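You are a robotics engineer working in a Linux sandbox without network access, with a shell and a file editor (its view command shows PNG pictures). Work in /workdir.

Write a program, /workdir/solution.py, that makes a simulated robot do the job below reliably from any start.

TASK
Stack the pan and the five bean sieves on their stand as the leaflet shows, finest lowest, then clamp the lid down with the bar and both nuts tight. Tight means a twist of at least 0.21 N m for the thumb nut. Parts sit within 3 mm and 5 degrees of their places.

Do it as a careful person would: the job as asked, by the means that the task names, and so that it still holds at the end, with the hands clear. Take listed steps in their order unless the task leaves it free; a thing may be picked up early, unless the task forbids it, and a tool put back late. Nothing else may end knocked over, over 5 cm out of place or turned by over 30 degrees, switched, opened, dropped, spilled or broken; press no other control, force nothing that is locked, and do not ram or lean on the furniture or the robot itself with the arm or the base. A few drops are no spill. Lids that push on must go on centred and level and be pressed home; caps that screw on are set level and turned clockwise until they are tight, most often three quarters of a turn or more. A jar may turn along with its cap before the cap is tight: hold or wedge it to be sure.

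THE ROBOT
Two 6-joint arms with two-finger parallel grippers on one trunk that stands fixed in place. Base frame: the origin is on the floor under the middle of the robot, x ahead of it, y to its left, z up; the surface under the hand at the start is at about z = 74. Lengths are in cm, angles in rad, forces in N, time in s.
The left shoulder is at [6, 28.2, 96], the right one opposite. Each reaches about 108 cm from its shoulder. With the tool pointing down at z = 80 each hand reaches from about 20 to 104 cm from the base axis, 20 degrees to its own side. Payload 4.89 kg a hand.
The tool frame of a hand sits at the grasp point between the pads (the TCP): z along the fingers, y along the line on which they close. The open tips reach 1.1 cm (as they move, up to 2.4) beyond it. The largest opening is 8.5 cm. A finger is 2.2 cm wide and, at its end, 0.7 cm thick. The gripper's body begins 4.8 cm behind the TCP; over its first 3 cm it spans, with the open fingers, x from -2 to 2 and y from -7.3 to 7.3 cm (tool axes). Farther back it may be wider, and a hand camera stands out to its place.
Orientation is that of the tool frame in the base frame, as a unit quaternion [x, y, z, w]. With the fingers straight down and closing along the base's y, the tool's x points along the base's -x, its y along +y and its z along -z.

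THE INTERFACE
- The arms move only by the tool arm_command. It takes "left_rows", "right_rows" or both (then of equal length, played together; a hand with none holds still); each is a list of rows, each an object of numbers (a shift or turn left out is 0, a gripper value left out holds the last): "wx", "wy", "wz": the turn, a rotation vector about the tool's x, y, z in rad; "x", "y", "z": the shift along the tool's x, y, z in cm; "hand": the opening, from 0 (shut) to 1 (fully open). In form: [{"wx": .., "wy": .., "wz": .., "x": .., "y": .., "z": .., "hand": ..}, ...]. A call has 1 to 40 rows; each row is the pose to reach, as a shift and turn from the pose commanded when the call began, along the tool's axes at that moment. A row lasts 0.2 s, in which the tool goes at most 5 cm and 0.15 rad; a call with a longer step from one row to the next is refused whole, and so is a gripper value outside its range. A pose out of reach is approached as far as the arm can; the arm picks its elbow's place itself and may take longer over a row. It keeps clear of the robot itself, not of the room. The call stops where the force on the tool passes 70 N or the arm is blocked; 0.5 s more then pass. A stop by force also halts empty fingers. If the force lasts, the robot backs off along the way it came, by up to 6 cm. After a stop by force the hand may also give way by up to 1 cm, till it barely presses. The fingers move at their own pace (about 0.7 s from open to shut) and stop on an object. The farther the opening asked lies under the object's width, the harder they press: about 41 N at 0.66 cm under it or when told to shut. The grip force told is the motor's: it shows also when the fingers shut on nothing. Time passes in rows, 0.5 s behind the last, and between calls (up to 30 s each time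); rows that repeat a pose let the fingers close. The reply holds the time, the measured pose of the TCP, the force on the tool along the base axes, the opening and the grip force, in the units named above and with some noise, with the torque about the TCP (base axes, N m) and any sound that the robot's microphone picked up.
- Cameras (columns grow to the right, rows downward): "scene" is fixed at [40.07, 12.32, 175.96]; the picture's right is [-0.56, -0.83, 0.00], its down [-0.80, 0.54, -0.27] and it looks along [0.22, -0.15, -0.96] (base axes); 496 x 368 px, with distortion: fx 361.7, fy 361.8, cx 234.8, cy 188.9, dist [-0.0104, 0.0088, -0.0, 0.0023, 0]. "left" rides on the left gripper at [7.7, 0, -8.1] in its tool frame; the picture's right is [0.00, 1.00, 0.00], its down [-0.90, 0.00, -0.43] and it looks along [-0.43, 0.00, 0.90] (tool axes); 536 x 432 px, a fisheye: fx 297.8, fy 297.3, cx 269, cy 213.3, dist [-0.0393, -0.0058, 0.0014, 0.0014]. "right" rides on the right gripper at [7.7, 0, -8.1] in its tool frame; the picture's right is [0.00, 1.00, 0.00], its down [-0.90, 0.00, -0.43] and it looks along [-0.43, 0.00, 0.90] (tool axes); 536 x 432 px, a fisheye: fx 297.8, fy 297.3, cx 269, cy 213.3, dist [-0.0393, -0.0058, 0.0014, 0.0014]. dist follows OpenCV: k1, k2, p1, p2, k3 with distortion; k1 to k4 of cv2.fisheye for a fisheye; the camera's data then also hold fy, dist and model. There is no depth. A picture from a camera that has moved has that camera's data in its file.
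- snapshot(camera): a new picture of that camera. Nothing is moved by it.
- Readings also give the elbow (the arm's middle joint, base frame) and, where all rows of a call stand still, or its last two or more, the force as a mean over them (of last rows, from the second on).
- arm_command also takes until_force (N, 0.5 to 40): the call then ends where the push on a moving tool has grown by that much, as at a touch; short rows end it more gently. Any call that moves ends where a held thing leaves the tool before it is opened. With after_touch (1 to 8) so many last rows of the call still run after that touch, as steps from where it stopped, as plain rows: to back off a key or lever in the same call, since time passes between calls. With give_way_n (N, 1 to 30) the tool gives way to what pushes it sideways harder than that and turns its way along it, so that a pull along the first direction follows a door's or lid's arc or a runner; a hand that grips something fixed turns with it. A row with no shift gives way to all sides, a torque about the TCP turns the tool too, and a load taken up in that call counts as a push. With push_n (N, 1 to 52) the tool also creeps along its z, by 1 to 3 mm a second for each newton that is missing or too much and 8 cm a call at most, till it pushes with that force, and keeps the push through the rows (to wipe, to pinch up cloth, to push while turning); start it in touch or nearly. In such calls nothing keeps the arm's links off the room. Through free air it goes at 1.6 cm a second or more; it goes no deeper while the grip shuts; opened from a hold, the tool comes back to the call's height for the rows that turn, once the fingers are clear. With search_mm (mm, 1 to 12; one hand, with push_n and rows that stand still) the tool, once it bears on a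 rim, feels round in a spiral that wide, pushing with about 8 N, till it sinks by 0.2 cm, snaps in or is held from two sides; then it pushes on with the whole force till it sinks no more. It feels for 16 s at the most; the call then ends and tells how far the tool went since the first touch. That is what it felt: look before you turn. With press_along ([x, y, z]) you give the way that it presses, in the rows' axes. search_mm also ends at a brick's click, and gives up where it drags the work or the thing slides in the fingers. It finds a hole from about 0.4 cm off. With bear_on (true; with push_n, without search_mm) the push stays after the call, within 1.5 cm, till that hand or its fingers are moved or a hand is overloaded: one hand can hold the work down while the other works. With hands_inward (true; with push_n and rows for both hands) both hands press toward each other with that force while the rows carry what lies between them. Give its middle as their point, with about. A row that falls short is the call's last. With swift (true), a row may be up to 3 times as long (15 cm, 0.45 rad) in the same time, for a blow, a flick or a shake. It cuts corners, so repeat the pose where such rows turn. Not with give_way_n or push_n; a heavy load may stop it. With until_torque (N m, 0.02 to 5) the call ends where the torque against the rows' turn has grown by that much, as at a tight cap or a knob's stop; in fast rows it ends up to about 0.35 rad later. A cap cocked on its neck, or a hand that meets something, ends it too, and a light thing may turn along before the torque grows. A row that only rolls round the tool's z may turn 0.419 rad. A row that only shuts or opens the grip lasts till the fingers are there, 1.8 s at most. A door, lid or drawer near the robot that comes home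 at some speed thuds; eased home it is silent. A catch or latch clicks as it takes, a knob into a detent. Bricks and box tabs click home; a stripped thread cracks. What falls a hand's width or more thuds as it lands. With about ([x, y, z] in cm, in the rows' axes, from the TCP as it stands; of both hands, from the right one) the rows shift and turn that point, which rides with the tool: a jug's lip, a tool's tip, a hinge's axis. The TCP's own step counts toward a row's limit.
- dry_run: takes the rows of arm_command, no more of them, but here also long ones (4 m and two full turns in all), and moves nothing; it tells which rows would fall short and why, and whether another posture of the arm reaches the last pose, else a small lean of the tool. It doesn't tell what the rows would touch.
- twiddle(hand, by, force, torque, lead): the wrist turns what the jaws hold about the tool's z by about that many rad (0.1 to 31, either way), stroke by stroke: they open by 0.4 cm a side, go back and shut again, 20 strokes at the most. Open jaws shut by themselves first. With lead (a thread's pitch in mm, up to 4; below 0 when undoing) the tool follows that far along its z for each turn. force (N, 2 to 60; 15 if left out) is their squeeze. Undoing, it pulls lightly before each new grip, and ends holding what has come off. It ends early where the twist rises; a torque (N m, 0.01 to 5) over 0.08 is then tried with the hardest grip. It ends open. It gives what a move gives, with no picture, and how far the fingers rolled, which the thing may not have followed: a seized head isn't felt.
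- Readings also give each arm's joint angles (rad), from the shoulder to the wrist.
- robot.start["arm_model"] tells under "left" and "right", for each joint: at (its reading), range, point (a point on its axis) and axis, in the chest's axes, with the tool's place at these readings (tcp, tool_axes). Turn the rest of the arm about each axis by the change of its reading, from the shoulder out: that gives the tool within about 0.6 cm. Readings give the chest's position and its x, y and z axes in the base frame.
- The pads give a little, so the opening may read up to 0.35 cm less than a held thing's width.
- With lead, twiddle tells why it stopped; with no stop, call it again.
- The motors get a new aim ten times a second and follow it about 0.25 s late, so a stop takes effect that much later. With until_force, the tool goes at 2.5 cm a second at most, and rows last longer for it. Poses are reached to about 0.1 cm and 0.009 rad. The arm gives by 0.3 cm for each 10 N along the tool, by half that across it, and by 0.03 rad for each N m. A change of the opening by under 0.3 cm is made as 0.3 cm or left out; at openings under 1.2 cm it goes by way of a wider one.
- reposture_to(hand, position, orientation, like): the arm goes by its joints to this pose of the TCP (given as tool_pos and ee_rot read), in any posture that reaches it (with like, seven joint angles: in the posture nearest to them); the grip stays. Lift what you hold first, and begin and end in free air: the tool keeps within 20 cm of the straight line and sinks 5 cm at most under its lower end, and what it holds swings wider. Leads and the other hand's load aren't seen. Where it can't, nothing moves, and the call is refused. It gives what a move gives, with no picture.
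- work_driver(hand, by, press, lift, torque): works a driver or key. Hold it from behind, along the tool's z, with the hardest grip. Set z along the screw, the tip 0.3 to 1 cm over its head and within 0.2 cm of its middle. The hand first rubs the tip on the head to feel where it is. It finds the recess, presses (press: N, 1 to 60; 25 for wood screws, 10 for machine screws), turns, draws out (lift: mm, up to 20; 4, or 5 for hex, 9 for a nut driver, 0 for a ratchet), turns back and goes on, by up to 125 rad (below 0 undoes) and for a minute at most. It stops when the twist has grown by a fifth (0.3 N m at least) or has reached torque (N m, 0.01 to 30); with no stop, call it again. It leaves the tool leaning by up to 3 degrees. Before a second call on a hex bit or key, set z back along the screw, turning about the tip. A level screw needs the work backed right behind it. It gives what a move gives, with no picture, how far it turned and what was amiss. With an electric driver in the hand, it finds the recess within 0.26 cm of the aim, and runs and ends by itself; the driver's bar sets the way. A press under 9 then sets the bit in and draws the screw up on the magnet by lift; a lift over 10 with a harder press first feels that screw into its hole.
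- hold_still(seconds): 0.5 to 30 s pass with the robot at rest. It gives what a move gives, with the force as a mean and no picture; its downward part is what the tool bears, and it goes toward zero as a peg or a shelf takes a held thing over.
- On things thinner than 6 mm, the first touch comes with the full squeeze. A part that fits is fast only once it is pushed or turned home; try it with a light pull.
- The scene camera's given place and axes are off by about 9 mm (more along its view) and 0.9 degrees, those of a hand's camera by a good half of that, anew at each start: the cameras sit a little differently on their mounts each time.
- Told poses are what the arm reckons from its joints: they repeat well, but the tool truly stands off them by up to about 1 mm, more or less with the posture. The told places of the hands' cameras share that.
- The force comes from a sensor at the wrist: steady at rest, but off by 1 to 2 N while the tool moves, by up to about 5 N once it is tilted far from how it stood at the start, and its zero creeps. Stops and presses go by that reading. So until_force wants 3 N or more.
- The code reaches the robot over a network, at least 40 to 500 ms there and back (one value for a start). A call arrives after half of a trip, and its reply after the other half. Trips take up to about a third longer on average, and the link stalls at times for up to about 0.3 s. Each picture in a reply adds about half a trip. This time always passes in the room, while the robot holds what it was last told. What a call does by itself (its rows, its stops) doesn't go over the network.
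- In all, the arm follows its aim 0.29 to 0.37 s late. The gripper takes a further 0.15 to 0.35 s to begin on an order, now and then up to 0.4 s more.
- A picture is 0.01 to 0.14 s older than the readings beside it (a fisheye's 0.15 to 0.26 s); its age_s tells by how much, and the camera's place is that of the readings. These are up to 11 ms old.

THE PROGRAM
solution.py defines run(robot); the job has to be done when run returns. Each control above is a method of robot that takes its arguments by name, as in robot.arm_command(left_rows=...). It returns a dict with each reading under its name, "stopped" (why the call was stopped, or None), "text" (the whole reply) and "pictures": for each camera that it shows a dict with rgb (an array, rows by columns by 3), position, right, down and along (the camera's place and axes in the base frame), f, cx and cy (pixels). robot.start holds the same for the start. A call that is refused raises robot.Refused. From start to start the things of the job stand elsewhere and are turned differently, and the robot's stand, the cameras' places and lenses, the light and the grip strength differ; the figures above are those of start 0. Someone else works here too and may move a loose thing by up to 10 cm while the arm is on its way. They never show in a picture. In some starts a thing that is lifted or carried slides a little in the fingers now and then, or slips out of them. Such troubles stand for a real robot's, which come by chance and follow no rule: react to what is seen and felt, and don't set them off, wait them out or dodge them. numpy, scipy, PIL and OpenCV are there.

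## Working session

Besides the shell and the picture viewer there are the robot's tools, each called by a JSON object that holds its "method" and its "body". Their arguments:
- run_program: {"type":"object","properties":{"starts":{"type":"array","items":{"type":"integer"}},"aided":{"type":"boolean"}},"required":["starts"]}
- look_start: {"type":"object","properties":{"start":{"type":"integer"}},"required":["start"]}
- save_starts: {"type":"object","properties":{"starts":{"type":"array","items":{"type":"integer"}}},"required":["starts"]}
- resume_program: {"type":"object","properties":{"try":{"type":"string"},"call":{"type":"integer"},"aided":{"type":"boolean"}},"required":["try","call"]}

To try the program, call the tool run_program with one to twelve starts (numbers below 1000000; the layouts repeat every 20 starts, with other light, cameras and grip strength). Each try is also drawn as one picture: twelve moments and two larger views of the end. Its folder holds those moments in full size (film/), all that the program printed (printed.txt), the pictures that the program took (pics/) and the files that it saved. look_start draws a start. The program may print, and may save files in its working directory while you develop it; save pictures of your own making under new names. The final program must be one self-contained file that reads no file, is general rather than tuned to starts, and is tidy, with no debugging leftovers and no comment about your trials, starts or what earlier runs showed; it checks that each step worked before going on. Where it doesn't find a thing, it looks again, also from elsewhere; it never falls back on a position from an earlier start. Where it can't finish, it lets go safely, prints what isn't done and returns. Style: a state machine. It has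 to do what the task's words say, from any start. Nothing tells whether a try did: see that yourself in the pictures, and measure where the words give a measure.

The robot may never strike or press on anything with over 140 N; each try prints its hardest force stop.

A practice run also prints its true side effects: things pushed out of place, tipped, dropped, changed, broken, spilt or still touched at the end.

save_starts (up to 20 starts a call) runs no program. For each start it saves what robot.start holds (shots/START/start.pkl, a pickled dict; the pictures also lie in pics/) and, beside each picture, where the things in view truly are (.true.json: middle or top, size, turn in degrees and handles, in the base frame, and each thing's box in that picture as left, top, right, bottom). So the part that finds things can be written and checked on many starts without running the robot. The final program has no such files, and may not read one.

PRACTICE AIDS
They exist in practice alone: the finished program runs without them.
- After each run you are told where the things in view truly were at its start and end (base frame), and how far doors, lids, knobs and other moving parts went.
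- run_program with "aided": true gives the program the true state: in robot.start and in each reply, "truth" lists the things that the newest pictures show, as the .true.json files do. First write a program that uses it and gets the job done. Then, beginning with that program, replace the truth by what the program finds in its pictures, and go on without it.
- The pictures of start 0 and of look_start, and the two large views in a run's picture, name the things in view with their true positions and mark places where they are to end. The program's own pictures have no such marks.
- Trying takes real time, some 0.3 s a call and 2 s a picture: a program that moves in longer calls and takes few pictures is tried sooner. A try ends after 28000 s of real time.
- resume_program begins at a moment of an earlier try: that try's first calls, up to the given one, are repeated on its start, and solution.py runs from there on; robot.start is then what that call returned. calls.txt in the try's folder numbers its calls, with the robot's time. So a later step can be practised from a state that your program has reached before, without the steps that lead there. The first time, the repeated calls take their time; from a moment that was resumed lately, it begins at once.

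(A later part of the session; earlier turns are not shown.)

```bash
cd /workdir && cat src/c_vision.py
```

```text
# ---------------------------------------------------------------- seeing

class View:
    """A picture from a hand's fisheye camera, with its colours taken relative to the table's."""

    def __init__(self, picture, arm):
        self.arm, self.hand = arm, arm.pose.copy()
        axes = Rotation.from_matrix(np.column_stack([picture["right"], picture["down"], picture["along"]]))
        self.told = frame(picture["position"], axes.as_rotvec())
        self.focus = np.array([picture["f"], picture["fy"]])
        self.centre = np.array([picture["cx"], picture["cy"]])
        self.lens = np.r_[np.ravel(picture["dist"])[3::-1], 1.0]
        self.fingers = [(self.hand @ place, solid) for place, solid in hand_solids(arm.width)]
        pixels = picture["rgb"][:260:3, 40:-40:3].reshape(-1, 3).astype(float)
        level = pixels.mean(1)
        plain = (np.ptp(pixels, axis=1) < 0.35 * level) & (level > np.percentile(level, 35)) & (pixels.max(1) < 250)
        self.white = np.median(pixels[plain if plain.any() else slice(None)], axis=0)
        self.image = (picture["rgb"] / self.white).astype(np.float32)

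    @property
    def camera(self):
        return self.told @ frame(self.arm.mount[:3], self.arm.mount[3:])

    def project(self, points):
        q = carry(inverse(self.camera), points)
        radius = np.hypot(q[..., 0], q[..., 1]) + 1e-9
        angle = np.minimum(np.arctan2(radius, q[..., 2]), 1.5)
        return q[..., :2] * (angle * np.polyval(self.lens, angle ** 2) / radius)[..., None] * self.focus + self.centre

    def shows(self, points, others=()):
        """Which points are in the picture and hidden neither by the fingers nor by the other parts."""
        pixels, eye = self.project(points), self.camera[:3, 3]
        seen = np.all((pixels > 3) & (pixels < np.array(self.image.shape[1::-1]) - 4), 1)
        seen &= np.linalg.norm((pixels - self.centre) / self.focus, axis=1) < 0.95
        for pose, solid in self.fingers + [(part.pose, solid) for part in others for solid in part.solids]:
            if not solid.hole:
                back = inverse(pose)
                seen &= ~solid.hides(carry(back, eye), carry(back, points + 0.4 * unit(eye - points)), 0.12)
        return seen

    def sample(self, pixels):
        pixels = pixels.astype(np.float32)
        return cv2.remap(self.image, pixels[..., 0], pixels[..., 1], cv2.INTER_CUBIC, borderMode=cv2.BORDER_REPLICATE)


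class Outline:
    """The edges that a part at a supposed pose has in one view, and the contrast across each of them."""

    STEP = 0.5

    def __init__(self, view, part, pose, others=(), reach=0.0):
        self.view, self.part, self.pose = view, part, pose
        points, along, outward, tone = part.edges(carry(inverse(pose), view.camera[:3, 3]))
        seen = view.shows(carry(pose, points), others)
        self.count, self.share = int(seen.sum()), seen.mean()
        if self.count < 8:
            self.count = 0
            return
        self.points, tone = carry(pose, points[seen]), tone[seen]
        self.pixels = view.project(self.points)
        slope = np.stack([view.project(self.points + 0.01 * axis) - self.pixels for axis in np.eye(3)], -1) / 0.01
        along = unit(np.einsum("nij,nj->ni", slope, along[seen] @ pose[:3, :3].T))
        self.normal = along[:, ::-1] * (1, -1)
        self.normal *= np.sign(np.einsum("ni,nij,nj->n", self.normal, slope, outward[seen] @ pose[:3, :3].T))[:, None]
        self.gain = np.einsum("ni,nij->nj", self.normal, slope)
        self.half = int((reach * np.linalg.norm(self.gain, axis=1).max() + 4) / self.STEP)
        across = np.arange(-self.half - 1, self.half + 2) * self.STEP
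        line = self.pixels[:, None] + self.normal[:, None] * across[:, None]
        self.colours = sum(view.sample(line + k * along[:, None]) for k in (-1, 0, 1)) / 3
        fall = self.colours[:, :-2] - self.colours[:, 2:]
        self.contrast = np.where(tone.any(1)[:, None], np.maximum(np.einsum("nkc,nc->nk", fall, tone), 0),
                                 np.linalg.norm(fall, axis=2) / np.sqrt(3))

    def motion(self, pose):
        """Pixels by which each edge moves per shift and turn of the given frame, along its own axes."""
        return np.hstack([self.gain @ pose[:3, :3], np.cross(self.points - pose[:3, 3], self.gain) @ pose[:3, :3]])

    def score(self, moves):
        """How much contrast the edges meet after each of several moves (edges by moves, in pixels)."""
        index = np.clip(np.rint(moves / self.STEP).astype(int) + self.half, 0, 2 * self.half)
        return np.take_along_axis(self.contrast / (self.contrast + 0.05), index, 1).sum(0)

    def offsets(self, window):
        """How far off the picture has each edge, in pixels, and how strong it is there."""
        c, rows = self.contrast, np.arange(self.count)
        across = (np.arange(c.shape[1]) - self.half) * self.STEP
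        peak = np.zeros_like(c)
        peak[:, 1:-1] = c[:, 1:-1] * ((c[:, 1:-1] >= c[:, :-2]) & (c[:, 1:-1] > c[:, 2:]))
        peak *= (np.abs(across) <= window) / (1 + (across / window) ** 2)
        best = np.clip(peak.argmax(1), 1, c.shape[1] - 2)
        before, top, after = c[rows, best - 1], c[rows, best], c[rows, best + 1]
        between = np.clip(0.5 * (before - after) / np.minimum(before - 2 * top + after, -1e-6), -0.5, 0.5)
        return across[best] + between * self.STEP, top * (peak.max(1) > 0)

    def weights(self, window):
        offsets, strength = self.offsets(window)
        return offsets, strength ** 2 / (strength ** 2 + 0.07 ** 2) / (1 + (offsets / (0.35 * window)) ** 2)

    def match(self):
        """Share of the edges that the picture has where they should be."""
        if not self.count:
            return 0.0
        offsets, strength = self.offsets(2.5)
        limit = max(1.0, 0.07 * np.median(np.linalg.norm(self.gain, axis=1)))
        return np.mean((strength > 0.03) & (np.abs(offsets) < limit))


def moved(pose, twist):
    return pose @ frame(twist[:3], twist[3:])


def outlines(views, part, pose, others, reach=0.0):
    return [line for line in (Outline(view, part, pose, others, reach) for view in views) if line.count]


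def slide(views, part, pose, others, reach):
    """The pose, moved level by up to `reach` to where the part's edges meet most contrast."""
    lines = outlines(views, part, pose, others, 1.5 * reach)
    steps = np.linspace(-reach, reach, 15)
    turns = [0.0] if part.round else np.linspace(-reach, reach, 9) / 14
    twists = np.array([(x, y, 0, 0, 0, turn) for x in steps for y in steps for turn in turns])
    if not lines:
        return pose
    return moved(pose, twists[np.argmax(sum(line.score(line.motion(pose) @ twists.T) for line in lines))])


def settle(views, part, pose, others, freedom, windows=(2.5, 2.0, 1.5, 1.5)):
    """Least squares on the edges; `freedom` is how far each shift and turn may be expected to go."""
    freedom, total = np.asarray(freedom, float), np.zeros(6)
    for window in windows:
        normal, right = np.eye(6), -total / (freedom + 1e-9)
        for line in outlines(views, part, pose, others):
            offsets, weights = line.weights(window)
            motion = line.motion(pose) * freedom
            normal += 0.3 * motion.T @ (motion * weights[:, None])
            right += 0.3 * motion.T @ (offsets * weights)
        twist = np.linalg.solve(normal, right) * freedom
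        pose, total = moved(pose, twist), total + twist
    return pose


def level_freedom(part):
    return np.array([2, 2, 0, 0, 0, 0 if part.round else 0.2])


def fit(views, part, pose, others=(), reach=0.6):
    """The pose of a part that stands level near the given pose."""
    while reach > 0.15:
        pose, reach = slide(views, part, pose, others, reach), reach / 2.5
    return settle(views, part, pose, others, level_freedom(part))


def calibrate(arm, views, parts, others):
    """Find how the camera really sits on the hand, from several views of the same parts.

    Returns the poses of the parts as this arm sees them.
    """
    poses = [part.pose for part in parts]
    own = {(i, view): fit([view], part, part.pose, others(part), 1.2) for i, part in enumerate(parts) for view in views}
    spread = np.r_[0.5, 0.5, 0.7, 0.012, 0.012, 0.012, np.concatenate([level_freedom(part) for part in parts]), 0.5]
    for window in (3, 3, 3, 2.5, 2, 1.5, 1.5, 1.5):
        normal, right = np.eye(len(spread)), np.zeros(len(spread))
        right[:6] = -arm.mount / spread[:6]
        for i, part in enumerate(parts):
            for view in views:
                line = Outline(view, part, own.get((i, view), poses[i]), others(part))
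                if line.share < 0.4 or not line.count or (window < 3 and line.match() < 0.4):
                    continue
                offsets, weights = line.weights(window)
                if own:
                    there = carry(poses[i] @ inverse(line.pose), line.points)
                    gap = np.sum((line.points - there) * line.gain, 1)
                    offsets, weights = offsets + gap, weights * (line.match() > 0.4) / (1 + np.mean(gap ** 2) / 25)
                motion = np.zeros((line.count, len(spread)))
                motion[:, :6] = -line.motion(view.camera)
                motion[:, 6 * i + 6:6 * i + 12] = line.motion(poses[i])
                motion[:, -1] = 1
                motion *= spread
                normal += 0.1 * motion.T @ (motion * weights[:, None])
                right += 0.1 * motion.T @ (offsets * weights)
        step = np.linalg.solve(normal, right) * spread
        arm.mount = arm.mount + step[:6]
        poses = [moved(pose, twist) for pose, twist in zip(poses, step[6:-1].reshape(-1, 6))]
        own = {}
    return poses


def ramp(value, none, full):
    return np.clip((value - none) / (full - none), 0, 1)


def blurred(image, size):
    return cv2.GaussianBlur(image, (0, 0), size)


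class Plan:
    """A view redrawn as a map of the level at some height, for finding parts by colour and form."""

    CELL, MARGIN = 0.3, 12.0

    def __init__(self, view, height, area, others=()):
        xs, ys = (np.arange(low - self.MARGIN, high + self.MARGIN, self.CELL) for low, high in area)
        self.points = np.stack([*np.meshgrid(xs, ys), np.full((len(ys), len(xs)), height)], -1)
        coarse = self.points[1::3, 1::3]
        shown = view.shows(coarse.reshape(-1, 3), others).reshape(coarse.shape[:2]).astype(np.float32)
        self.shown = (cv2.resize(shown, (len(xs), len(ys))) > 0.9).astype(np.float32)
        self.image = np.maximum(view.sample(view.project(self.points)), 1e-3)
        self.hue, self.vivid, self.light = cv2.split(cv2.cvtColor(self.image, cv2.COLOR_RGB2HSV))
        reach = np.arange(-40, 41) * self.CELL
        self.x, self.y = np.meshgrid(reach, reach)

    def coloured(self, hue, vivid=0.3, spread=11):
        off = np.abs((self.hue - hue + 180) % 360 - 180)
        return ramp(off, spread + 3, spread - 3) * ramp(self.vivid, 0.65 * vivid, vivid)

    def plain(self):
        return ramp(self.vivid, 0.25, 0.15) * ramp(self.light, 0.45, 0.6)

    def black(self):
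        return ramp(self.light, 0.45, 0.33) * ramp(self.vivid, 0.4, 0.3)

    def mean(self, values, zone, least=0.5):
        """The mean over a zone laid round each cell, zero where too little of the zone is seen."""
        rows, columns = (np.flatnonzero(zone.any(axis)) for axis in (1, 0))
        zone = zone[rows[0]:rows[-1] + 1, columns[0]:columns[-1] + 1].astype(np.float32) / zone.sum()
        total, seen = (cv2.filter2D(a, -1, zone, borderType=cv2.BORDER_CONSTANT)
                       for a in (np.float32(values) * self.shown, self.shown))
        return total / np.maximum(seen, least)

    def band(self, inner, outer):
        radius = np.hypot(self.x, self.y)
        return (radius >= inner) & (radius <= outer)

    def oblong(self, half, yaw):
        c, s = np.cos(yaw), np.sin(yaw)
        return (np.abs(c * self.x + s * self.y) <= half[0]) & (np.abs(c * self.y - s * self.x) <= half[1])

    def roundness(self, radii):
        """How much of a circle's edge runs round each cell."""
        smooth = blurred(np.log(self.light), 0.7)
        down, right = (g * cv2.erode(self.shown, np.ones((5, 5))) for g in np.gradient(smooth))
        total = np.zeros_like(smooth)
        for c, s, _ in direction(np.arange(16) * np.pi / 16):
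            across, along = np.abs(right * c + down * s), np.abs(down * c - right * s)
            edge = np.float32(np.maximum(across - 2 * along, 0) / (across + 0.02))
            for side in (-1, 1):
                total += np.max([np.roll(edge, np.rint(side * r * np.array([s, c]) / self.CELL).astype(int), (0, 1))
                                 for r in radii], axis=0)
        return total / 32

    def likeness(self, part):
        """For each cell, how like the part it looks there, and at which yaw."""
        if not part.round:
            half = part.solids[0].half
            body = self.black() if part.kind == "bar" else self.coloured(210, 0.1, 25) * ramp(self.vivid, 0.35, 0.25)
            yaws = np.arange(0, np.pi, 0.1 if part.kind == "bar" else 0.16)
            scores = np.array([self.mean(body, self.oblong(half, yaw), 0.7) -
                               self.mean(body, self.oblong(half + 2, yaw) & ~self.oblong(half + 0.6, yaw))
                               for yaw in yaws])
            return scores.max(0), yaws[scores.argmax(0)]
        if part.kind == "nut":
            shine = ramp(self.light / np.maximum(blurred(self.light, 8), 1e-3), 1.12, 1.3)
            body = np.maximum(self.coloured(BRASS, 0.35), shine)
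            score = self.mean(body, self.band(0.5, 1.4), 0.8) - 1.5 * self.mean(body, self.band(2.3, 3.0))
        elif part.kind == "lid":
            score = self.mean(self.black(), self.band(0, 0.7), 0.8) * self.mean(self.plain(), self.band(2.2, 4.2)) ** 3
        elif part.hue is None:
            floor = self.mean(self.plain(), self.band(0, 5.0)) ** 4 * (1 - self.mean(self.black(), self.band(0, 3)) * 15)
            score = 1.5 * self.roundness((RING - WALL, RING)) * floor
        else:
            body = self.coloured(part.hue, 0.27, 11 if part.hue < 90 else 18)
            score = (1.3 * self.mean(body, self.band(4.6, 5.6)) - self.mean(body, self.band(0, 2.5))
                     - self.mean(body, self.band(7.5, 8.5)))
        return score, 0 * score

    def candidates(self, part, count=3, least=0.3):
        score, yaws = self.likeness(part)
        edge = int(self.MARGIN / self.CELL)
        score = score[edge:-edge, edge:-edge].copy()
        points, yaws = self.points[edge:-edge, edge:-edge], yaws[edge:-edge, edge:-edge]
        found = []
        while len(found) < count and score.max() > least:
            best = np.unravel_index(score.argmax(), score.shape)
            found.append((score[best], upright(*points[best][:2], TABLE, yaws[best])))
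            score[np.linalg.norm(points - points[best], axis=-1) < max(part.solids[0].half)] = 0
        return found


def sightings(view, part, area, others=()):
    """Where a part like this stands on the table within the area, as (certainty, pose)."""
    height = TABLE + {"ring": 2.4 if part.hue is not None else 3.6, "lid": 2.3}.get(part.kind, 1.2)
    found = []
    for likeness, pose in Plan(view, height, area, others).candidates(part):
        pose = fit([view], part, pose, others, 0.6 if part.kind == "nut" else 1.2)
        loose = settle([view], part, pose, others, level_freedom(part) + (0, 0, 0.7, 0, 0, 0))
        line = Outline(view, part, pose if view.arm.calibrated else loose, others)
        free = all(other.solids[0].distance(carry(inverse(other.pose), pose[None, :3, 3] + UP))[0]
                   > min(part.solids[0].half) - 1 for other in others)
        if line.share > 0.45 and line.match() > 0.5 and free:
            found.append((min(likeness, 0.8) * line.match() * line.share ** 0.5, pose))
    return found


def agreement(views, part, pose, others):
    """How well the views bear a pose out, or None if they hardly show the place."""
    lines = [line for line in outlines(views, part, pose, others) if line.share > 0.3]
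    return np.average([line.match() for line in lines], weights=[line.count for line in lines]) if lines else None


def match(view, part, pose, others=()):
    return Outline(view, part, pose, others).match()


def best_of(view, part, trials, others, reach):
    """The best pose, free to tilt and rise, that can be reached from several trial poses."""
    trials = [slide([view], part, trial, others, reach) for trial in trials]
    trials.sort(key=lambda trial: -match(view, part, trial, others))
    freedom = (0.5, 0.5, 0.5, 0.1, 0.1, 0 if part.round else 0.03)
    poses = [settle([view], part, trial, others, freedom, (4, 3, 2, 1.5, 1.5)) for trial in trials[:3]]
    return max(poses, key=lambda pose: match(view, part, pose, others))


def in_hand(view, part, expected):
    """Where a held part lies in the tool's frame, or None if it is not seen there."""
    def slipped(sink, angle=0.0):
        pads = frame((0, 0, 1.5))
        return view.hand @ pads @ frame(sink * UP, (0, angle, 0)) @ inverse(pads) @ expected

    firm = settle([view], part, slide([view], part, slipped(0), (), 0.3), (),
                  (0.3, 0.3, 0.02, 0.003, 0.003, 0 if part.round else 0.03))
    loose = best_of(view, part, [slipped(sink) for sink in (0, 0.3, 0.6, 0.9, 1.2)], (), 0.4)
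    if match(view, part, loose) < 0.75:
        trials = [slipped(sink, angle) for sink in (0, 0.4, 0.8) for angle in np.arange(-0.42, 0.43, 0.07)]
        loose = best_of(view, part, [loose, *trials], (), 0.7)
    gain, change = match(view, part, loose) - match(view, part, firm), inverse(firm) @ loose
    clear = part.kind != "nut" and (change[2, 3] < -0.15 or tilt_of(change) > 0.03)
    pose = loose if gain > (0.02 if clear else 0.12) else firm
    print('      in hand', part.name, fmt(inverse(view.hand) @ firm), '%.2f' % match(view, part, firm), '| loose', fmt(inverse(view.hand) @ loose), '%.2f' % match(view, part, loose), 'LOOSE' if pose is loose else '')  # dbg
    return inverse(view.hand) @ pose if match(view, part, pose) > 0.45 else None


def fmt(pose):  # dbg
    return '(%.2f %.2f %.2f t %.1f %.1f y %.1f)' % (*pose[:3, 3], *np.degrees(pose[:2, 2]), np.degrees(yaw_of(pose)))  # dbg
```

```bash
cd /workdir && cat src/d_arm.py
```

```text
# ---------------------------------------------------------------- arms

class Arm:
    """One arm with its gripper and camera."""

    WRIST, OFFSET, KNUCKLE, REACH, ROLL = 24.2, 13.7, 10.0, 80.2, 2.85
    OPEN = 8.5

    def __init__(self, robot, side):
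        self.robot, self.side = robot, side
        self.sign = 1 if side == "right" else -1
        self.base = np.add(robot.start["arm_model"][side]["point"][0], robot.start["chest position"])
        self.mount, self.calibrated = np.zeros(6), False
        self.note(robot.start)

    def note(self, reply):
        side = self.side
        self.pose = frame(reply[side + "_tool_pos"], Rotation.from_quat(reply[side + "_ee_rot"]).as_rotvec())
        self.width = reply[side + "_width"]
        self.force = np.array(reply.get(side + "_mean force", reply[side + "_wrist_force"]), float)
        self.twist = reply[side + "_torque"][2]
        self.roll = self.sign * reply[side + "_joint angles"][6]
        self.stopped = reply["stopped"]

    @property
    def position(self):
        return self.pose[:3, 3].copy()

    def posture(self, pose):
        """The arm's bearing, its stretch from the shoulder, and where its outer wrist joint is."""
        wrist = pose[:3, 3] - self.WRIST * pose[:3, 2] - self.base
        span = max(np.hypot(wrist[0], wrist[1]), self.OFFSET + 1)
        bearing = np.arctan2(wrist[1], wrist[0]) - self.sign * np.arcsin(self.OFFSET / span)
        across = direction(bearing + np.pi / 2)
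        knuckle = wrist - self.sign * self.OFFSET * across - self.KNUCKLE * unit(np.cross(pose[:3, 2], across))
        return bearing, np.linalg.norm(knuckle), knuckle + self.base

    def roll_at(self, pose):
        return wrap(np.pi + self.posture(pose)[0] - heading_and_lean(pose)[0])

    def reaches(self, pose):
        return 16 < self.posture(pose)[1] < self.REACH and abs(self.roll_at(pose)) < self.ROLL

    def within_reach(self, pose):
        """The pose, with the fingers leaned outward as far as it takes to get there."""
        pose = pose.copy()
        for _ in range(40):
            bearing, stretch, _ = self.posture(pose)
            if stretch < self.REACH:
                break
            turn = direction(bearing - np.pi / 2) * max(0.002, (stretch - self.REACH) / 30)
            pose[:3, :3] = frame(turn=turn)[:3, :3] @ pose[:3, :3]
        return pose

    def coordinates(self, pose):
        """Position, lean and a heading that is unwrapped within the range of the wrist."""
        lean = heading_and_lean(pose)[1]
        return np.r_[pose[:3, 3], np.pi + self.posture(pose)[0] - self.roll_at(pose), lean]

    def trace(self, targets, speed):
        """Coordinates for each row of a straight path through the targets."""
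        corners = np.array([self.coordinates(pose) for pose in [self.pose, *targets]])
        steps = np.diff(corners, axis=0)
        cost = np.maximum(np.linalg.norm(steps[:, :3], axis=1) / speed, np.linalg.norm(steps[:, 3:], axis=1) / 0.13)
        clock = np.r_[0, np.cumsum(cost + 1e-6)]
        ticks = np.linspace(0, clock[-1], int(np.ceil(clock[-1])) + 1)
        return np.column_stack([np.interp(ticks, clock, column) for column in corners.T])

    def rows(self, trace, opening=None):
        """Rows that follow a trace from the present pose, eased at both ends."""
        padded = np.vstack([trace[:1], trace, trace[-1:], trace[-1:]])
        rows, start, before = [], inverse(self.pose), self.pose
        for c in (padded[:-2] + padded[1:-1] + padded[2:]) / 3:
            pose = hand_pose(c[:3], c[3], c[4:])
            if self.posture(pose)[1] > self.REACH + 0.7:
                pose = self.within_reach(pose)
            gap = Rotation.from_matrix(before[:3, :3].T @ pose[:3, :3]).as_rotvec()
            parts = int(np.linalg.norm(gap) / 0.147) + 1
            for share in np.arange(1, parts + 1) / parts:
                between = before @ frame(turn=share * gap)
                between[:3, 3] += share * (pose[:3, 3] - before[:3, 3])
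                rows.append(row(start @ between, opening))
            before = pose
        return rows

    def send(self, rows, **options):
        self.note(self.robot.arm_command(**{self.side + "_rows": rows}, **options))
        return self.stopped

    def go(self, *targets, speed=4.5, opening=None, **options):
        """Move through the targets; returns why the arm stopped early, or None."""
        for piece in pieces(self.trace(targets, speed)):
            if self.send(self.rows(piece, opening), **options):
                break
        return self.stopped

    def route(self, target, height=TRAVEL):
        """Up, across and down to the target."""
        level = max(height, min(self.pose[2, 3], target[2, 3]))
        corners = [self.within_reach(raised(end, level - end[2, 3])) for end in (self.pose, target) if end[2, 3] < level - 0.3]
        return [*corners, target]

    def grip(self, opening):
        self.send([row(opening=opening)] * 2)

    def touch(self, target, force=6.0, speed=0.3):
        """Creep toward a target; returns whether something was met on the way."""
        return self.go(target, speed=speed, until_force=force) is not None

    def spin(self, angle, opening, advance=0.0, step=0.4, start=None, pivot=0.0, **options):
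        """Go to `start` if given, set the grip, and roll clockwise about an axis `pivot` ahead of the TCP."""
        first = np.eye(4) if start is None else inverse(self.pose) @ start
        axis = frame((pivot, 0, 0))
        rows = [row(first @ axis @ frame(advance * share * UP, angle * share * UP) @ inverse(axis), opening)
                for share in np.linspace(0, 1, int(abs(angle) / step) + 2)]
        return self.send([row(first), *rows], **options)

    def rest(self, seconds=0.5):
        self.note(self.robot.hold_still(seconds=seconds))

    def look(self):
        self.rest()
        return View(self.robot.snapshot(camera=self.side)["pictures"][self.side], self)

    def underside(self, pose, opening):
        """Points on the downward faces of the hand and the wrist."""
        inner, tip = opening / 2, fingertip(opening)
        faces = [(-2, 2, 0, inner, -4.8), (-1.1, 1.1, inner, inner + 0.7, tip), (-1.35, 1.35, inner, inner + 1.5, tip - 1.4),
                 (-2, 2, inner, inner + 2.5, -2.0), (-2, 2, inner, min(inner + 4.3, 7.3), -3.5),
                 (-2, 2, inner, 6.5 + 0.1 * opening, -5.0), (-5.7, 10, 0, 2, -7.5)]
        points = np.array([(x, side * y, z) for back, front, near, far, z in faces for side in (-1, 1)
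                           for x in np.linspace(back, front, int(front - back) + 2)
                           for y in np.linspace(near, far, int(far - near) + 2)])
        around = direction(np.arange(24) * np.pi / 12)
        flange = np.vstack([4.6 * around - height * UP for height in (8, 13, 18)])
        bearing, _, knuckle = self.posture(pose)
        across = self.sign * direction(bearing + np.pi / 2)
        joints = np.array([pose[:3, 3] - self.WRIST * pose[:3, 2], knuckle + self.OFFSET * across, knuckle - 2 * across])
        axis = np.vstack([np.linspace(a, b, 8) for a, b in zip(joints, joints[1:])])
        rim = 3 * around[::4] - 3.5 * UP
        return np.vstack([carry(pose, points), carry(pose, flange), axis - 4.5 * UP, (axis[:, None] + rim).reshape(-1, 3)])

    def right_edge(self, pose):
        """How far to the right the hand or the wrist comes."""
        return min(pose[1, 3] - 10, self.posture(pose)[2][1] - 6)


def fingertip(opening):
    """How far the fingers reach beyond the TCP."""
    return 2.4 - 1.3 * (opening / Arm.OPEN) ** 2.3


def row(step=np.eye(4), opening=None):
    turn = Rotation.from_matrix(step[:3, :3]).as_rotvec()
    values = dict(zip(("x", "y", "z", "wx", "wy", "wz"), map(float, (*step[:3, 3], *turn))))
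    if opening is not None:
        values["hand"] = opening / Arm.OPEN
    return values


def pieces(trace, longest=22):
    """Cut a trace into stretches that fit one call each."""
    count = int(np.ceil((len(trace) - 1) / longest))
    cuts = np.linspace(0, len(trace) - 1, count + 1).round().astype(int)
    return [trace[a:b + 1] for a, b in zip(cuts, cuts[1:])]


def go_together(arms, routes, opening=None):
    """Move both arms at once, each along its own route."""
    traces = [arm.trace(route, 4.5) for arm, route in zip(arms, routes)]
    count = max(map(len, traces))
    traces = [np.vstack([trace, trace[[-1] * (count - len(trace))]]) for trace in traces]
    for stretch in zip(*map(pieces, traces)):
        rows = [arm.rows(piece, opening) for arm, piece in zip(arms, stretch)]
        count = max(map(len, rows))
        reply = arms[0].robot.arm_command(
            **{arm.side + "_rows": own + own[-1:] * (count - len(own)) for arm, own in zip(arms, rows)})
        for arm in arms:
            arm.note(reply)
        if reply["stopped"]:
            return reply["stopped"]
    return None
```

```bash
cd /workdir && sed -n 1,480p src/e_job.py
```

```text
# ---------------------------------------------------------------- the job

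BENCH = ((26, 100), (-64, 40))                                  # where loose parts are looked for
DEPTH = {"ring": 3.8, "lid": 4.1, "bar": 2.6, "nut": 2.8}       # height of the TCP over the foot of a gripped part
GIRTH = {"ring": 0.45, "lid": 1.8, "bar": 3.4, "nut": 2.95}     # opening when it is gripped
OPENING = {"ring": 2.05, "lid": 3.6, "bar": 4.3, "nut": 4.2}    # opening on the way down to it
ENTRY = {"ring": SPIGOT, "lid": SPIGOT, "bar": 2.3, "nut": 0.4}  # how far it slides into or over its seat
LEAD = 0.125 / (2 * np.pi)                                      # a nut's advance for each rad
FREE_RUN = 36.0                                                 # rad that a nut turns and is still just clear of the bar
TWIST_AIM, TWIST_LEAST = 0.36, 0.28                             # N m; both leave a margin over the 0.21 asked for
AWKWARD = 12                                                    # cost of a plan above which dragging first is weighed
ATTEMPTS = 7


def lowest(entries):
    return min(entries, key=lambda entry: entry[0])


class Thread:
    """A nut on its rod: the arm that works it, where that arm has its axis, and how far it has run."""

    def __init__(self, arm, axis):
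        self.arm, self.axis = arm, axis
        self.turned, self.caught, self.tight, self.seen_home = 0.0, False, False, False

    def hand(self, heading):
        foot = max(ROD_TOP - ENTRY["nut"] - LEAD * self.turned, BAR_SEAT + BAR_HEIGHT)
        return hand_pose((*self.axis, TABLE + foot + DEPTH["nut"]), heading)


class Job:
    """The state machine: each state is a method that does one step and returns the next state."""

    def __init__(self, robot):
        self.arms = [Arm(robot, "left"), Arm(robot, "right")]
        self.stand, self.bar = stand(), bar()
        self.nuts = [nut("first nut"), nut("second nut")]
        self.layers = [pan(), *(sieve(name, hue) for name, hue in SIEVES.items()), lid()]
        self.order = [*self.layers, self.bar, *self.nuts]
        self.seats = {part: frame((0, 0, PLATE + PITCH * level)) for level, part in enumerate(self.layers)}
        self.seats[self.bar] = frame((0, 0, BAR_SEAT))
        for side, part in zip((-1, 1), self.nuts):
            self.seats[part] = frame((side * ROD, 0, ROD_TOP - ENTRY["nut"]))
        self.placed, self.threads = [], {}
        self.attempts = dict.fromkeys(self.order, 0)
        self.arm, self.part = self.arms[1], self.order[0]
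        self.grasp = None               # pose of the hand that takes the part
        self.hold = None                # where the part lies in the tool's frame while it is held
        self.goal = None                # where the part is to go
        self.release = None             # pose of the hand that puts it there
        self.drag = None                # shift that frees a hemmed-in part
        self.bumps = []                 # grasps that ran into something
        self.wall = -60.0               # how far to the right the arms may go

    def run(self):
        state = self.survey
        while state is not None:
            print('==', state.__name__, self.part.name, self.arm.side, 't', self.arm.robot.clock, 'call', self.arm.robot.n)  # dbg
            try:
                state = state()
            except (Trouble, self.arm.robot.Refused) as trouble:
                print(f"{self.part.name}: {trouble}")
                self.attempts[self.part] += 1
                if self.attempts[self.part] > ATTEMPTS + 2:
                    break
                state = self.recover if self.attempts[self.part] < ATTEMPTS else self.give_up
        self.report()

    def report(self):
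        undone = [f"the {part.name} is not in place" for part in self.order if part not in self.placed]
        undone += [f"the {part.name} is not tight" for part, thread in self.threads.items() if not thread.tight]
        if undone:
            print("Not done: " + "; ".join(undone) + ".")
        elif not all(thread.seen_home for thread in self.threads.values()):
            print("All is stacked and both nuts are tight, but they were not seen to lie on the bar.")
        else:
            print("Done: pan, sieves and lid are stacked, and the bar is clamped with both nuts tight.")

    # ------------------------------------------------------------ keeping track of things

    def others(self, part=None):
        return [other for other in (self.stand, *self.order) if other is not part and other.pose is not None]

    def unstacked(self, part=None):
        return [other for other in self.others(part) if other not in self.placed]

    def seat(self, part):
        return self.stand.pose @ self.seats[part]

    def on_stack(self, part, pose):
        return apart(pose, self.stand.pose) < ROD + 1 and pose[2, 3] > self.seat(part)[2, 3] - 1

    def put_stand(self, pose):
        self.stand.pose = pose
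        for part in self.placed:
            part.pose = self.seat(part)

    def look(self):
        view = self.arm.look()
        if self.hold is not None:
            self.part.pose = view.hand @ self.hold
        return view

    def find(self, part, views, area=BENCH):
        """Look for a part on the table; sets its pose and returns whether it was found."""
        others = self.others(part)
        best = (0.3 if part.name == "pan" else 0.4, None)
        for view in views:
            own = [other for other in views if other.arm is view.arm and view.arm.calibrated]
            for certainty, pose in sightings(view, part, area, others):
                if len(own) > 1:
                    pose = fit(own, part, pose, others, 0.3)
                    certainty *= min(1.0, (agreement(own, part, pose, others) or 0.0) / 0.7) ** 2
                if part.pose is not None and apart(pose, part.pose) < 1.5:
                    certainty += 0.15
                best = max(best, (certainty, pose), key=lambda entry: entry[0])
            if best[0] > 0.55:
                break
        print('      find', part.name, '%.2f' % best[0], fmt(best[1]) if best[1] is not None else None)  # dbg
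        if best[1] is not None:
            part.pose = best[1]
        return best[1] is not None

    def find_near(self, part, view, span=12):
        x, y = part.pose[:2, 3]
        return self.find(part, [view], ((x - span, x + span), (y - span, y + span)))

    def find_on_stack(self, part, view):
        """Look for a part that lies on top of the stack, seated or askew."""
        seat, others = self.seat(part), self.unstacked(part)
        trials = [raised(seat, lift) for lift in (0, ENTRY[part.kind])]
        trials += [seat @ frame(0.5 * UP, 0.1 * direction(k * np.pi / 3)) for k in range(6)]
        pose = best_of(view, part, trials, others, 0.5 if part.kind == "nut" else 2.0)
        found = (agreement([view], part, pose, others) or 0) > 0.6 and pose[2, 3] > seat[2, 3] - 0.5
        print('      on stack', part.name, fmt(inverse(seat) @ pose), agreement([view], part, pose, others))  # dbg
        if found:
            part.pose = pose
        return found

    def search(self, part):
        """Look for a part from one place after another, with either hand."""
        spots = [((x, side * y, 110), heading) for heading in (np.pi, 0.6 * np.pi, 1.4 * np.pi)
                 for x, y in ((64, 14), (68, 34), (46, 30)) for side in (-1, 1)]
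        spots.sort(key=lambda spot: (spot[1] != np.pi, (spot[0][1] > 0) != (self.arm.side == "left")))
        if part.pose is not None:
            x, y = part.pose[:2, 3]
            spots.insert(0, ((np.clip(x - 3, 42, 80), np.clip(y, -40, 35), 108), np.pi))
        for position, heading in spots:
            self.use(self.arms[int(position[1] < 0)])
            self.travel(self.arm.within_reach(hand_pose(position, heading)), opening=Arm.OPEN)
            if self.find(part, [self.look()]):
                return
        self.attempts[self.part] += 2
        raise Trouble(f"the {part.name} is nowhere to be seen")

    def watch_stand(self, view):
        """Bring the stand's pose up to date; returns False if the view shows that it has gone."""
        others = self.others(self.stand)
        pose = fit([view], self.stand, self.stand.pose, others, 0.4)
        share = agreement([view], self.stand, pose, others)
        print('      stand', fmt(pose), share)  # dbg
        if share is None:
            return True
        if share < 0.55:
            before = self.stand.pose
            x, y = before[:2, 3]
            found = sightings(view, self.stand, ((x - 12, x + 12), (y - 12, y + 12)), self.unstacked(self.stand))
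            if not found:
                return False
            pose = facing(max(found, key=lambda entry: entry[0])[1], before)
        self.put_stand(pose)
        return True

    def seated(self, view, part, seat):
        others = self.unstacked(part) + [other for other in self.nuts if other in self.placed and other is not part]
        pose = fit([view], part, seat, others, 0.3)
        pose = settle([view], part, pose, others, level_freedom(part) + (0, 0, 0.3, 0.05, 0.05, 0))
        error, share = inverse(seat) @ pose, agreement([view], part, pose, others) or 0
        print('      seated', part.name, fmt(error), share)  # dbg
        return (share > 0.45 and np.linalg.norm(error[:2, 3]) < 0.4 and abs(error[2, 3]) < 0.35
                and tilt_of(error) < (0.1 if part.kind == "nut" else 0.04))

    # ------------------------------------------------------------ planning

    def clearance(self, arm, pose, part, place):
        """The least gap between the hand and the other parts, on the way down to a part at some place."""
        points = arm.underside(pose, OPENING[part.kind])
        return gap_to(points, self.unstacked(part) if self.on_stack(part, place) else self.others(part))

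    def cost(self, arm, pose, part, place):
        """How awkward a pose of the hand is; infinite if it will not do."""
        if not arm.reaches(pose) or arm.right_edge(pose) < self.wall:
            return np.inf
        gap = self.clearance(arm, pose, part, place)
        if gap < 0.2:
            return np.inf
        stretch = arm.posture(raised(pose, 10))[1]
        bumped = sum(np.exp(-(apart(pose, bump) / 3) ** 2 - (2 * np.sin(yaw_of(pose) - yaw_of(bump))) ** 2) for bump in self.bumps)
        return (3 / gap * (gap < 3) + 0.25 * arm.roll_at(pose) ** 2 + 0.03 * stretch + 0.4 * max(0, stretch - 74)
                + 0.4 * max(0, -58 - arm.right_edge(pose)) + 6 * bumped)

    def grasps(self, part, place, makeshift=False):
        """(cost, pose) for the ways to grip a part; makeshift ones serve only to drag it."""
        headings = np.arange(24) * np.pi / 12 - yaw_of(place) if part.round else (0, np.pi)
        offsets = {"ring": [(0, side * (RING - WALL / 2), 0) for side in (-1, 1)],
                   "bar": [(x, 0, 0) for x in ((0, -4, 4, -7, 7) if makeshift else (0, -2, 2, -4, 4))]}
        leans = (0, -0.3, 0.3) if makeshift else (0,)
        return [(0.5 * abs(offset[0]) + 5 * abs(lean), place @ hand_pose((DEPTH[part.kind] + 0.4 * makeshift) * UP, heading)
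                 @ frame(offset) @ frame(2 * UP, (0, lean, 0)) @ frame(-2 * UP))
                for heading in headings for offset in offsets.get(part.kind, [(0, 0, 0)]) for lean in leans]

    def deliveries(self, arm, part, hold, goal):
        """(cost, pose) for the ways in which a hand can bring a held part to a goal."""
        turn = yaw_of(goal) - heading_and_lean(goal @ inverse(hold))[0]
        turns = turn + np.arange(12) * np.pi / 6 if part.round else (0, np.pi)
        poses = [goal @ frame(turn=angle * UP) @ inverse(hold) for angle in turns]
        return [(self.cost(arm, pose, part, goal), pose) for pose in poses]

    def plan(self, part, place):
        """The best (cost, arm, grasp) for bringing a part from a place to its seat."""
        best = (np.inf, None, None)
        for arm in self.arms:
            ends = {}
            for extra, grasp in self.grasps(part, place):
                cost = extra + self.cost(arm, grasp, part, place) + 1.5 * (arm is not self.arm)
                if cost < best[0]:
                    hold = inverse(grasp) @ place
                    key = tuple(hold[:2, 3].round(1) + 0.0)
                    if key not in ends:
                        ends[key] = self.deliveries(arm, part, hold, self.seat(part))
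                    cost += min(end + 0.4 * abs(arm.roll_at(pose) - arm.roll_at(grasp)) for end, pose in ends[key])
                    best = lowest([best, (cost, arm, grasp)])
        return best

    def plan_drag(self, part):
        """The best (cost, arm, grasp, shift) for dragging a part to where it can be taken."""
        cost, arm, grasp = lowest([(extra + self.cost(arm, grasp, part, part.pose), arm, grasp)
                                   for arm in self.arms for extra, grasp in self.grasps(part, part.pose, True)])
        rim, others = carry(part.pose, part.solids[0].rim), self.others(part)
        room = min(0.5, gap_to(rim, others)) - 0.05
        options = [(np.inf, arm, grasp, None)]
        for way in direction(np.arange(12) * np.pi / 6):
            for distance in range(1, 19):
                shift = distance * way
                place = shifted(part.pose, shift)
                if gap_to(rim + shift, others) < room or np.isinf(self.cost(arm, shifted(grasp, shift), part, place)):
                    break
                if distance % 3 == 0:
                    options.append((cost + self.plan(part, place)[0] + 0.3 * distance, arm, grasp, shift))
        return lowest(options)

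    def delivery(self):
        """The pose of the hand that puts the held part at its goal."""
        arm = self.arm
        cost, pose = lowest([(cost + 0.4 * abs(arm.roll_at(pose) - arm.roll), pose)
                             for cost, pose in self.deliveries(arm, self.part, self.hold, self.goal)])
        if np.isinf(cost):
            raise Trouble("the hand cannot bring it to its place")
        return pose

    def aim(self):
        """Correct the delivery pose for the latest goal and hold."""
        turn = heading_and_lean(self.release)[0] - heading_and_lean(self.goal @ inverse(self.hold))[0]
        turn = turn if self.part.round else np.pi * np.round(turn / np.pi)
        self.release = self.goal @ frame(turn=turn * UP) @ inverse(self.hold)

    # ------------------------------------------------------------ moving

    def move(self, *targets, **options):
        if self.arm.go(*targets, **options):
            raise Trouble(f"the {self.arm.side} arm stopped: {self.arm.stopped}")

    def travel(self, target, **options):
        self.move(*self.arm.route(target), **options)

    def rise(self):
        if self.arm.position[2] < TRAVEL - 0.3:
            self.move(self.arm.within_reach(raised(self.arm.pose, TRAVEL - self.arm.position[2])))

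    def park(self, arm):
        rest = hand_pose((40, -46 * arm.sign, 108), np.pi)
        if apart(arm.pose, rest) > 2 and arm.go(*arm.route(rest)):
            raise Trouble(f"the {arm.side} arm stopped: {arm.stopped}")

    def use(self, arm):
        self.park(self.arms[arm is self.arms[0]])
        self.arm = arm

    def overlook_stand(self):
        """A view of the whole stand from above."""
        arm = self.arm
        spot = self.stand.pose[:3, 3] + 5 * unit(self.stand.pose[:3, 1] * np.sign(-self.stand.pose[0, 1]))
        self.travel(arm.within_reach(hand_pose((*spot[:2], TRAVEL + 2), 0.95 * np.pi)), opening=Arm.OPEN)
        view = self.look()
        if not self.watch_stand(view):
            before = self.stand.pose
            self.search(self.stand)
            self.put_stand(facing(self.stand.pose, before))
            raise Trouble("the stand has moved")
        return view

    def gripping(self):
        girth = GIRTH[self.part.kind]
        return girth - 0.3 < self.arm.width < girth + 0.5

    def check_hold(self):
        """Look at the held part, note where it lies in the fingers, and return the view."""
        view = self.look()
        hold = in_hand(view, self.part, self.hold) if self.gripping() else None
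        if hold is None:
            raise Trouble("it is not in the hand as it should be")
        self.hold, self.part.pose = hold, view.hand @ hold
        return view

    def let_go(self):
        if self.hold is not None:
            self.part.pose = self.arm.pose @ self.hold
        self.arm.grip(OPENING[self.part.kind])
        self.hold = None

    # ------------------------------------------------------------ states: finding and taking

    def survey(self):
        """Look over the bench with both hands, and let each measure its camera round the stand."""
        views = []
        for x, y, z in ((54, 26, 114), (70, 30, 108)):
            routes = [arm.route(hand_pose((x, -arm.sign * y, z), np.pi)) for arm in self.arms]
            if go_together(self.arms, routes, Arm.OPEN):
                raise Trouble("the arms stopped on their way to look round")
            views += [arm.look() for arm in self.arms]
        if not self.find(self.stand, views):
            self.search(self.stand)
        for arm in self.arms:
            self.use(arm)
            spot = self.stand.pose[:2, 3] + 7 * unit(arm.base[:2] - self.stand.pose[:2, 3])
            ahead = np.pi + arm.posture(hand_pose((*spot, TRAVEL), np.pi))[0]
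            for turn, back, z in ((-1.7, 0, 104), (-0.6, 5, 112), (0.6, 0, 104), (1.7, 2, 108)):
                self.travel(arm.within_reach(hand_pose((spot[0] - back, spot[1], z), ahead + turn)))
                views.insert(0, arm.look())
            self.measure_camera([view for view in views if view.arm is arm])
        for part in sorted(self.order, key=lambda part: part.name == "pan"):
            if part.pose is None:
                self.find(part, views)
        self.wall = min(self.wall, *(part.pose[1, 3] - 20 for part in self.others()))
        return self.approach

    def measure_camera(self, views):
        arm, marks = self.arm, []
        for part in (self.stand, *self.layers[1:-1], self.bar):
            if self.find(part, views) if part.pose is None else any(self.find_near(part, view, 3) for view in views):
                marks.append(part)
        if self.stand in marks:
            for part, pose in zip(marks, calibrate(arm, views, marks, self.others)):
                part.pose = pose
            arm.calibrated = (agreement(views[:4], self.stand, self.stand.pose, self.others(self.stand)) or 0) > 0.6
        print('      mount', arm.side, arm.mount.round(4), [part.name for part in marks], fmt(self.stand.pose))  # dbg
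        if not arm.calibrated:
            arm.mount, self.stand.pose = np.zeros(6), None
            raise Trouble(f"the {arm.side} camera could not be measured")

    def approach(self):
        """Go over the next part until it is seen to lie where the grasp was planned."""
        part = self.part = next(part for part in self.order if part not in self.placed)
        if part.pose is None:
            self.search(part)
        for _ in range(5):
            planned = part.pose
            choice = (*self.plan(part, planned), None)
            if choice[0] > AWKWARD and not self.on_stack(part, planned):
                choice = lowest([choice, self.plan_drag(part)])
            cost, arm, grasp, self.drag = choice
            if np.isinf(cost):
                raise Trouble("no hand can get at it")
            self.use(arm)
            hover = arm.within_reach(raised(grasp, 9))
            self.travel(hover, opening=OPENING[part.kind])
            if not (self.find_on_stack if self.on_stack(part, planned) else self.find_near)(part, self.look()):
                self.search(part)
                continue
            part.pose = facing(part.pose, planned, part.round)
            self.grasp = part.pose @ inverse(planned) @ grasp
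            print('      grasp', arm.side, fmt(self.grasp), 'moved %.2f' % apart(self.grasp, grasp), 'gap %.2f' % self.clearance(arm, self.grasp, part, part.pose), 'drag', self.drag)  # dbg
            if (apart(self.grasp, grasp) < 1.2 and abs(wrap(yaw_of(self.grasp) - yaw_of(grasp))) < 0.1
                    and self.clearance(arm, self.grasp, part, part.pose) > 0.1):
                return self.take
        raise Trouble("it does not stay where it is seen")

    def take(self):
        """Go down, grip the part and lift it."""
        arm, part = self.arm, self.part
        self.move(raised(self.grasp, 6), raised(self.grasp, 3), speed=2.5)
        if arm.touch(self.grasp, speed=0.5):
            self.bumps.append(self.grasp)
            raise Trouble("the fingers met something on the way down")
        arm.grip(0)
        print('      grip', arm.width, arm.force, fmt(arm.pose))  # dbg
        if not self.gripping():
            raise Trouble("the fingers did not close on it")
        if self.drag is not None:
            return self.drag_clear
        hold = inverse(arm.pose) @ part.pose
        hold[:2, 3] = (inverse(self.grasp) @ part.pose)[:2, 3]
        self.hold = in_hand(self.look(), part, hold)
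        if self.hold is None:
            raise Trouble("it is not between the fingers as it should be")
        self.move(raised(self.grasp, 2), speed=1.0)
        return self.sight

    def drag_clear(self):
        """Drag the gripped part over the table to where there is room to take it."""
        if self.arm.touch(shifted(self.grasp, self.drag), force=12, speed=0.5):
            raise Trouble("it caught on something while it was dragged")
        self.part.pose = shifted(self.part.pose, self.drag)
        self.let_go()
        return self.approach

    # ------------------------------------------------------------ states: stacking

    def sight(self):
        """Bring the camera over the place where the part goes, and measure that place."""
        arm, part = self.arm, self.part
        for _ in range(3):
            self.goal = self.seat(part)
            self.release = self.delivery()
            inward = np.sign(self.release[:3, 1] @ (arm.base - self.release[:3, 3]))
            beside = {"lid": (-7.5, 0, 0), "bar": (-5, 11 * inward, 0)}.get(part.kind, (-3, 0, 0))
            spot = self.release @ frame(beside)
            self.travel(arm.within_reach(raised(spot, TRAVEL - spot[2, 3])), speed=3.5)
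            view, before = self.check_hold(), self.stand.pose
            if self.watch_stand(view) and apart(before, self.stand.pose) < 1.5:
                self.goal = self.measure_seat(view)
                return self.lower
        raise Trouble("the stand is not where it was")

    def measure_seat(self, view):
        """Where the part has to go, by the rod that it goes over or the part that it will rest on."""
        part, seat = self.part, self.seat(self.part)
        if part.kind == "nut":
            mark, expected, others = rod_tip(), raised(seat, ENTRY["nut"]), [part]
        elif self.placed:
            mark = self.placed[-1]
            expected, others = mark.pose, self.unstacked()
        else:
            return seat
        pose = fit([view], mark, expected, others, 0.3)
        off = pose[:3, 3] - expected[:3, 3]
        print('      mark', mark.name, fmt(pose), agreement([view], mark, pose, others), 'off', off.round(2))  # dbg
        if (agreement([view], mark, pose, others) or 0) < 0.55:
            return seat
        if part.kind == "bar":
            return shifted(seat, off / 2)
        return shifted(seat, off - unit(off) * min(0.04 * (part.kind != "nut"), np.linalg.norm(off)))

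    def shortfall(self):
        """How far the held part is above its goal."""
        return (self.arm.pose @ self.hold - self.goal)[2, 3]

    def lower(self):
        """Lower the part on to its seat and feel that it gets all the way down; if not, try a little aside."""
        arm, part = self.arm, self.part
        entry = ENTRY[part.kind]
        play = min(0.4, 0.6 * entry)
        self.aim()
        self.move(*arm.route(raised(self.release, entry + 3.5), arm.position[2]), speed=3.5)
        for aside in (np.zeros(3), np.zeros(3), *(0.2 * direction(np.array([0, 2, 4, 1, 3, 5]) * np.pi / 3))):
            self.check_hold()
            self.aim()
            target = shifted(self.release, aside)
            self.move(raised(target, entry + 2), raised(target, entry + 0.6), speed=1.2)
            touched = arm.touch(raised(target, -0.7), speed=0.25)
            print('      touched', touched, 'short %.2f' % self.shortfall(), (arm.pose - target)[:2, 3].round(2), arm.force)  # dbg
            if not self.gripping():
                raise Trouble("it slipped from the fingers")
            if not touched:
                raise Trouble("there is nothing under it")
            if self.shortfall() > play:
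                self.check_hold()
            if self.shortfall() <= play:
                return {"bar": self.bed_in, "nut": self.mount_nut}.get(part.kind, self.inspect)
            self.move(raised(arm.pose, 1.5), speed=1.0)
```

```bash
cd /workdir && sed -n '481,$p' src/e_job.py
```

```text
        raise Trouble("it does not go down on to its seat")

    def bed_in(self):
        """Stir the bar under a light push, so that it does not hang on the rods just short of the lid."""
        stir = [row(frame(shift)) for shift in 0.15 * direction(np.arange(16) * np.pi / 4)]
        self.arm.send([*stir, row(), row()], push_n=5)
        print('      bedded short %.2f' % self.shortfall(), self.arm.force)  # dbg
        return self.inspect

    def inspect(self):
        """Let go, and see from above that the part has stayed on its seat."""
        self.let_go()
        self.rise()
        view = self.look()
        self.watch_stand(view)
        if not self.seated(view, self.part, self.seat(self.part)):
            raise Trouble("it does not sit right")
        return self.accept

    def accept(self):
        self.placed.append(self.part)
        self.put_stand(self.stand.pose)
        return self.approach

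    # ------------------------------------------------------------ states: the nuts

    def mount_nut(self):
        """The nut stands on the tip of its rod: give it its first turn, unless it lies askew in the fingers."""
        arm, hold = self.arm, self.hold
        self.threads[self.part] = Thread(arm, carry(arm.pose, hold[:3, 3] * (1, 0, 1))[:2])
        self.hold = None
        self.accept()
        if np.linalg.norm(heading_and_lean(arm.pose)[1]) < 0.04:
            self.catch(hold[0, 3])
        else:
            self.leave_nut()
        return self.start_thread

    def catch(self, pivot=0.0):
        """Turn the gripped nut under a light push, then pull to feel whether the thread holds it."""
        arm, thread = self.arm, self.threads[self.part]
        angle = min(2.6, Arm.ROLL - arm.roll)
        arm.spin(angle, 0, step=0.14, pivot=pivot, push_n=6)
        low = arm.position[2]
        print('      pushed', angle, arm.position, arm.force, arm.twist)  # dbg
        arm.send([row(frame(-lift * UP)) for lift in (0.2, 0.4, 0.55, 0.55, 0.55)])
        print('      pull', arm.position[2] - low, arm.force, arm.width)  # dbg
        if self.gripping() and arm.position[2] - low < 0.15:
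            thread.caught, thread.turned = True, angle
        arm.send([row(frame(0.4 * UP))] * 2)

    def wind_back(self):
        """Bring the open hand round the nut, with the wrist at the start of its range; returns the pose to grip in."""
        thread = self.threads[self.part]
        self.use(thread.arm)
        arm = self.arm
        pose = thread.hand(np.pi + arm.posture(thread.hand(0))[0] + Arm.ROLL - 0.05)
        if np.linalg.norm(arm.position - pose[:3, 3]) < 1:
            arm.spin(0.05 - Arm.ROLL - arm.roll, OPENING["nut"])
        else:
            self.travel(raised(pose, 3), opening=OPENING["nut"])
            arm.touch(pose, speed=0.5)
        if arm.stopped:
            raise Trouble("the fingers met something beside it")
        return pose

    def check_nut(self):
        """The fingers have to be on the nut; if it has left its rod, it is a loose part again."""
        if not self.gripping():
            self.placed.remove(self.part)
            del self.threads[self.part]
            raise Trouble("it is not on its rod")

    def start_thread(self):
        """Take the nut afresh and turn it until its thread has caught."""
        for _ in range(5):
            if self.threads[self.part].caught:
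                return self.run_down
            start = self.wind_back()
            self.arm.spin(0, 0, start=start)
            self.check_nut()
            self.catch()
        raise Trouble("its thread does not catch")

    def leave_nut(self):
        self.let_go()
        self.rise()

    def run_down(self):
        """Spin the nut on, stroke by stroke, to just over the bar, so that the bar stays level."""
        thread = self.threads[self.part]
        while thread.turned < FREE_RUN - 0.5:
            start = self.wind_back()
            arm, unloaded = self.arm, self.arm.force
            angle = min(2 * Arm.ROLL - 0.1, FREE_RUN - thread.turned)
            if arm.spin(angle, GIRTH["nut"] - 0.4, LEAD * angle, start=start):
                raise Trouble(f"the {arm.side} arm stopped: {arm.stopped}")
            self.check_nut()
            thread.turned += angle
            thread.axis = thread.axis + np.clip(0.025 * (arm.force - unloaded)[:2], -0.15, 0.15)
            print('      stroke %.2f %.2f' % (angle, thread.turned), thread.axis.round(2), unloaded, arm.force, arm.twist, arm.width)  # dbg
        if len(self.threads) == len(self.nuts):
            return self.tighten
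        self.leave_nut()
        return self.approach

    def twist_nut(self):
        """Turn the nut slowly with the hardest grip; returns whether it twice stood the twist aimed at.

        Where the fingers slip over its ribs before that, the next stroke aims lower.
        """
        stood = 0
        for aim in np.linspace(TWIST_AIM, TWIST_LEAST, 4):
            start = self.wind_back()
            arm, zero = self.arm, self.arm.twist
            arm.spin(0, 0, start=start)
            self.check_nut()
            while arm.roll < Arm.ROLL - 0.3:
                angle, rise = min(1.4, Arm.ROLL - arm.roll), max(0.05, aim - (arm.twist - zero))
                if arm.spin(angle, 0, step=0.04, until_torque=rise):
                    if "torque" not in arm.stopped:
                        raise Trouble(f"the {arm.side} arm stopped: {arm.stopped}")
                    stood += 1
                print('      twist aim %.2f rise %.2f roll %.2f twist %.2f zero %.2f' % (aim, rise, arm.roll, arm.twist - zero, zero), stood, arm.force, arm.width)  # dbg
                if stood == 2:
                    return True
        return False

    def tighten(self):
        """Tighten the nuts in turn, try the one done first again, and see that each lies on the bar."""
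        for self.part in (self.nuts[1], *self.nuts):
            thread = self.threads[self.part]
            thread.tight = self.twist_nut()
            if not thread.tight:
                raise Trouble("it does not come tight")
            self.leave_nut()
            seat = self.seat(self.part)
            thread.seen_home = self.seated(self.look(), self.part, raised(seat, TABLE + BAR_SEAT + BAR_HEIGHT - seat[2, 3]))
        return self.finish

    def finish(self):
        for arm in self.arms:
            self.park(arm)

    # ------------------------------------------------------------ states: after a mishap

    def recover(self):
        """Get the hand clear, and go on from what is known of the part."""
        self.arm.rest()
        if not all(arm.calibrated for arm in self.arms):
            return self.survey
        if self.hold is not None and self.gripping():
            return self.sight if self.attempts[self.part] % 2 else self.set_down
        self.let_go()
        self.rise()
        return self.start_thread if self.part in self.threads else self.locate

    def put_back(self):
        """Put the held part down where it was taken."""
        self.travel(raised(self.grasp, 4), speed=3.5)
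        self.arm.touch(raised(self.grasp, -0.5), speed=0.4)

    def set_down(self):
        self.put_back()
        self.let_go()
        self.rise()
        return self.locate

    def locate(self):
        """Find the part again, on the stack or on the table."""
        part = self.part
        if part.pose is not None and apart(part.pose, self.stand.pose) < 14 and part.kind != "nut":
            view = self.overlook_stand()
            if self.seated(view, part, self.seat(part)):
                return self.accept
            if self.find_on_stack(part, view):
                return self.approach
        self.search(part)
        return self.approach

    def give_up(self):
        if self.hold is not None and self.gripping():
            self.put_back()
        self.let_go()
        return self.finish


def run(robot):
    Job(robot).run()
```

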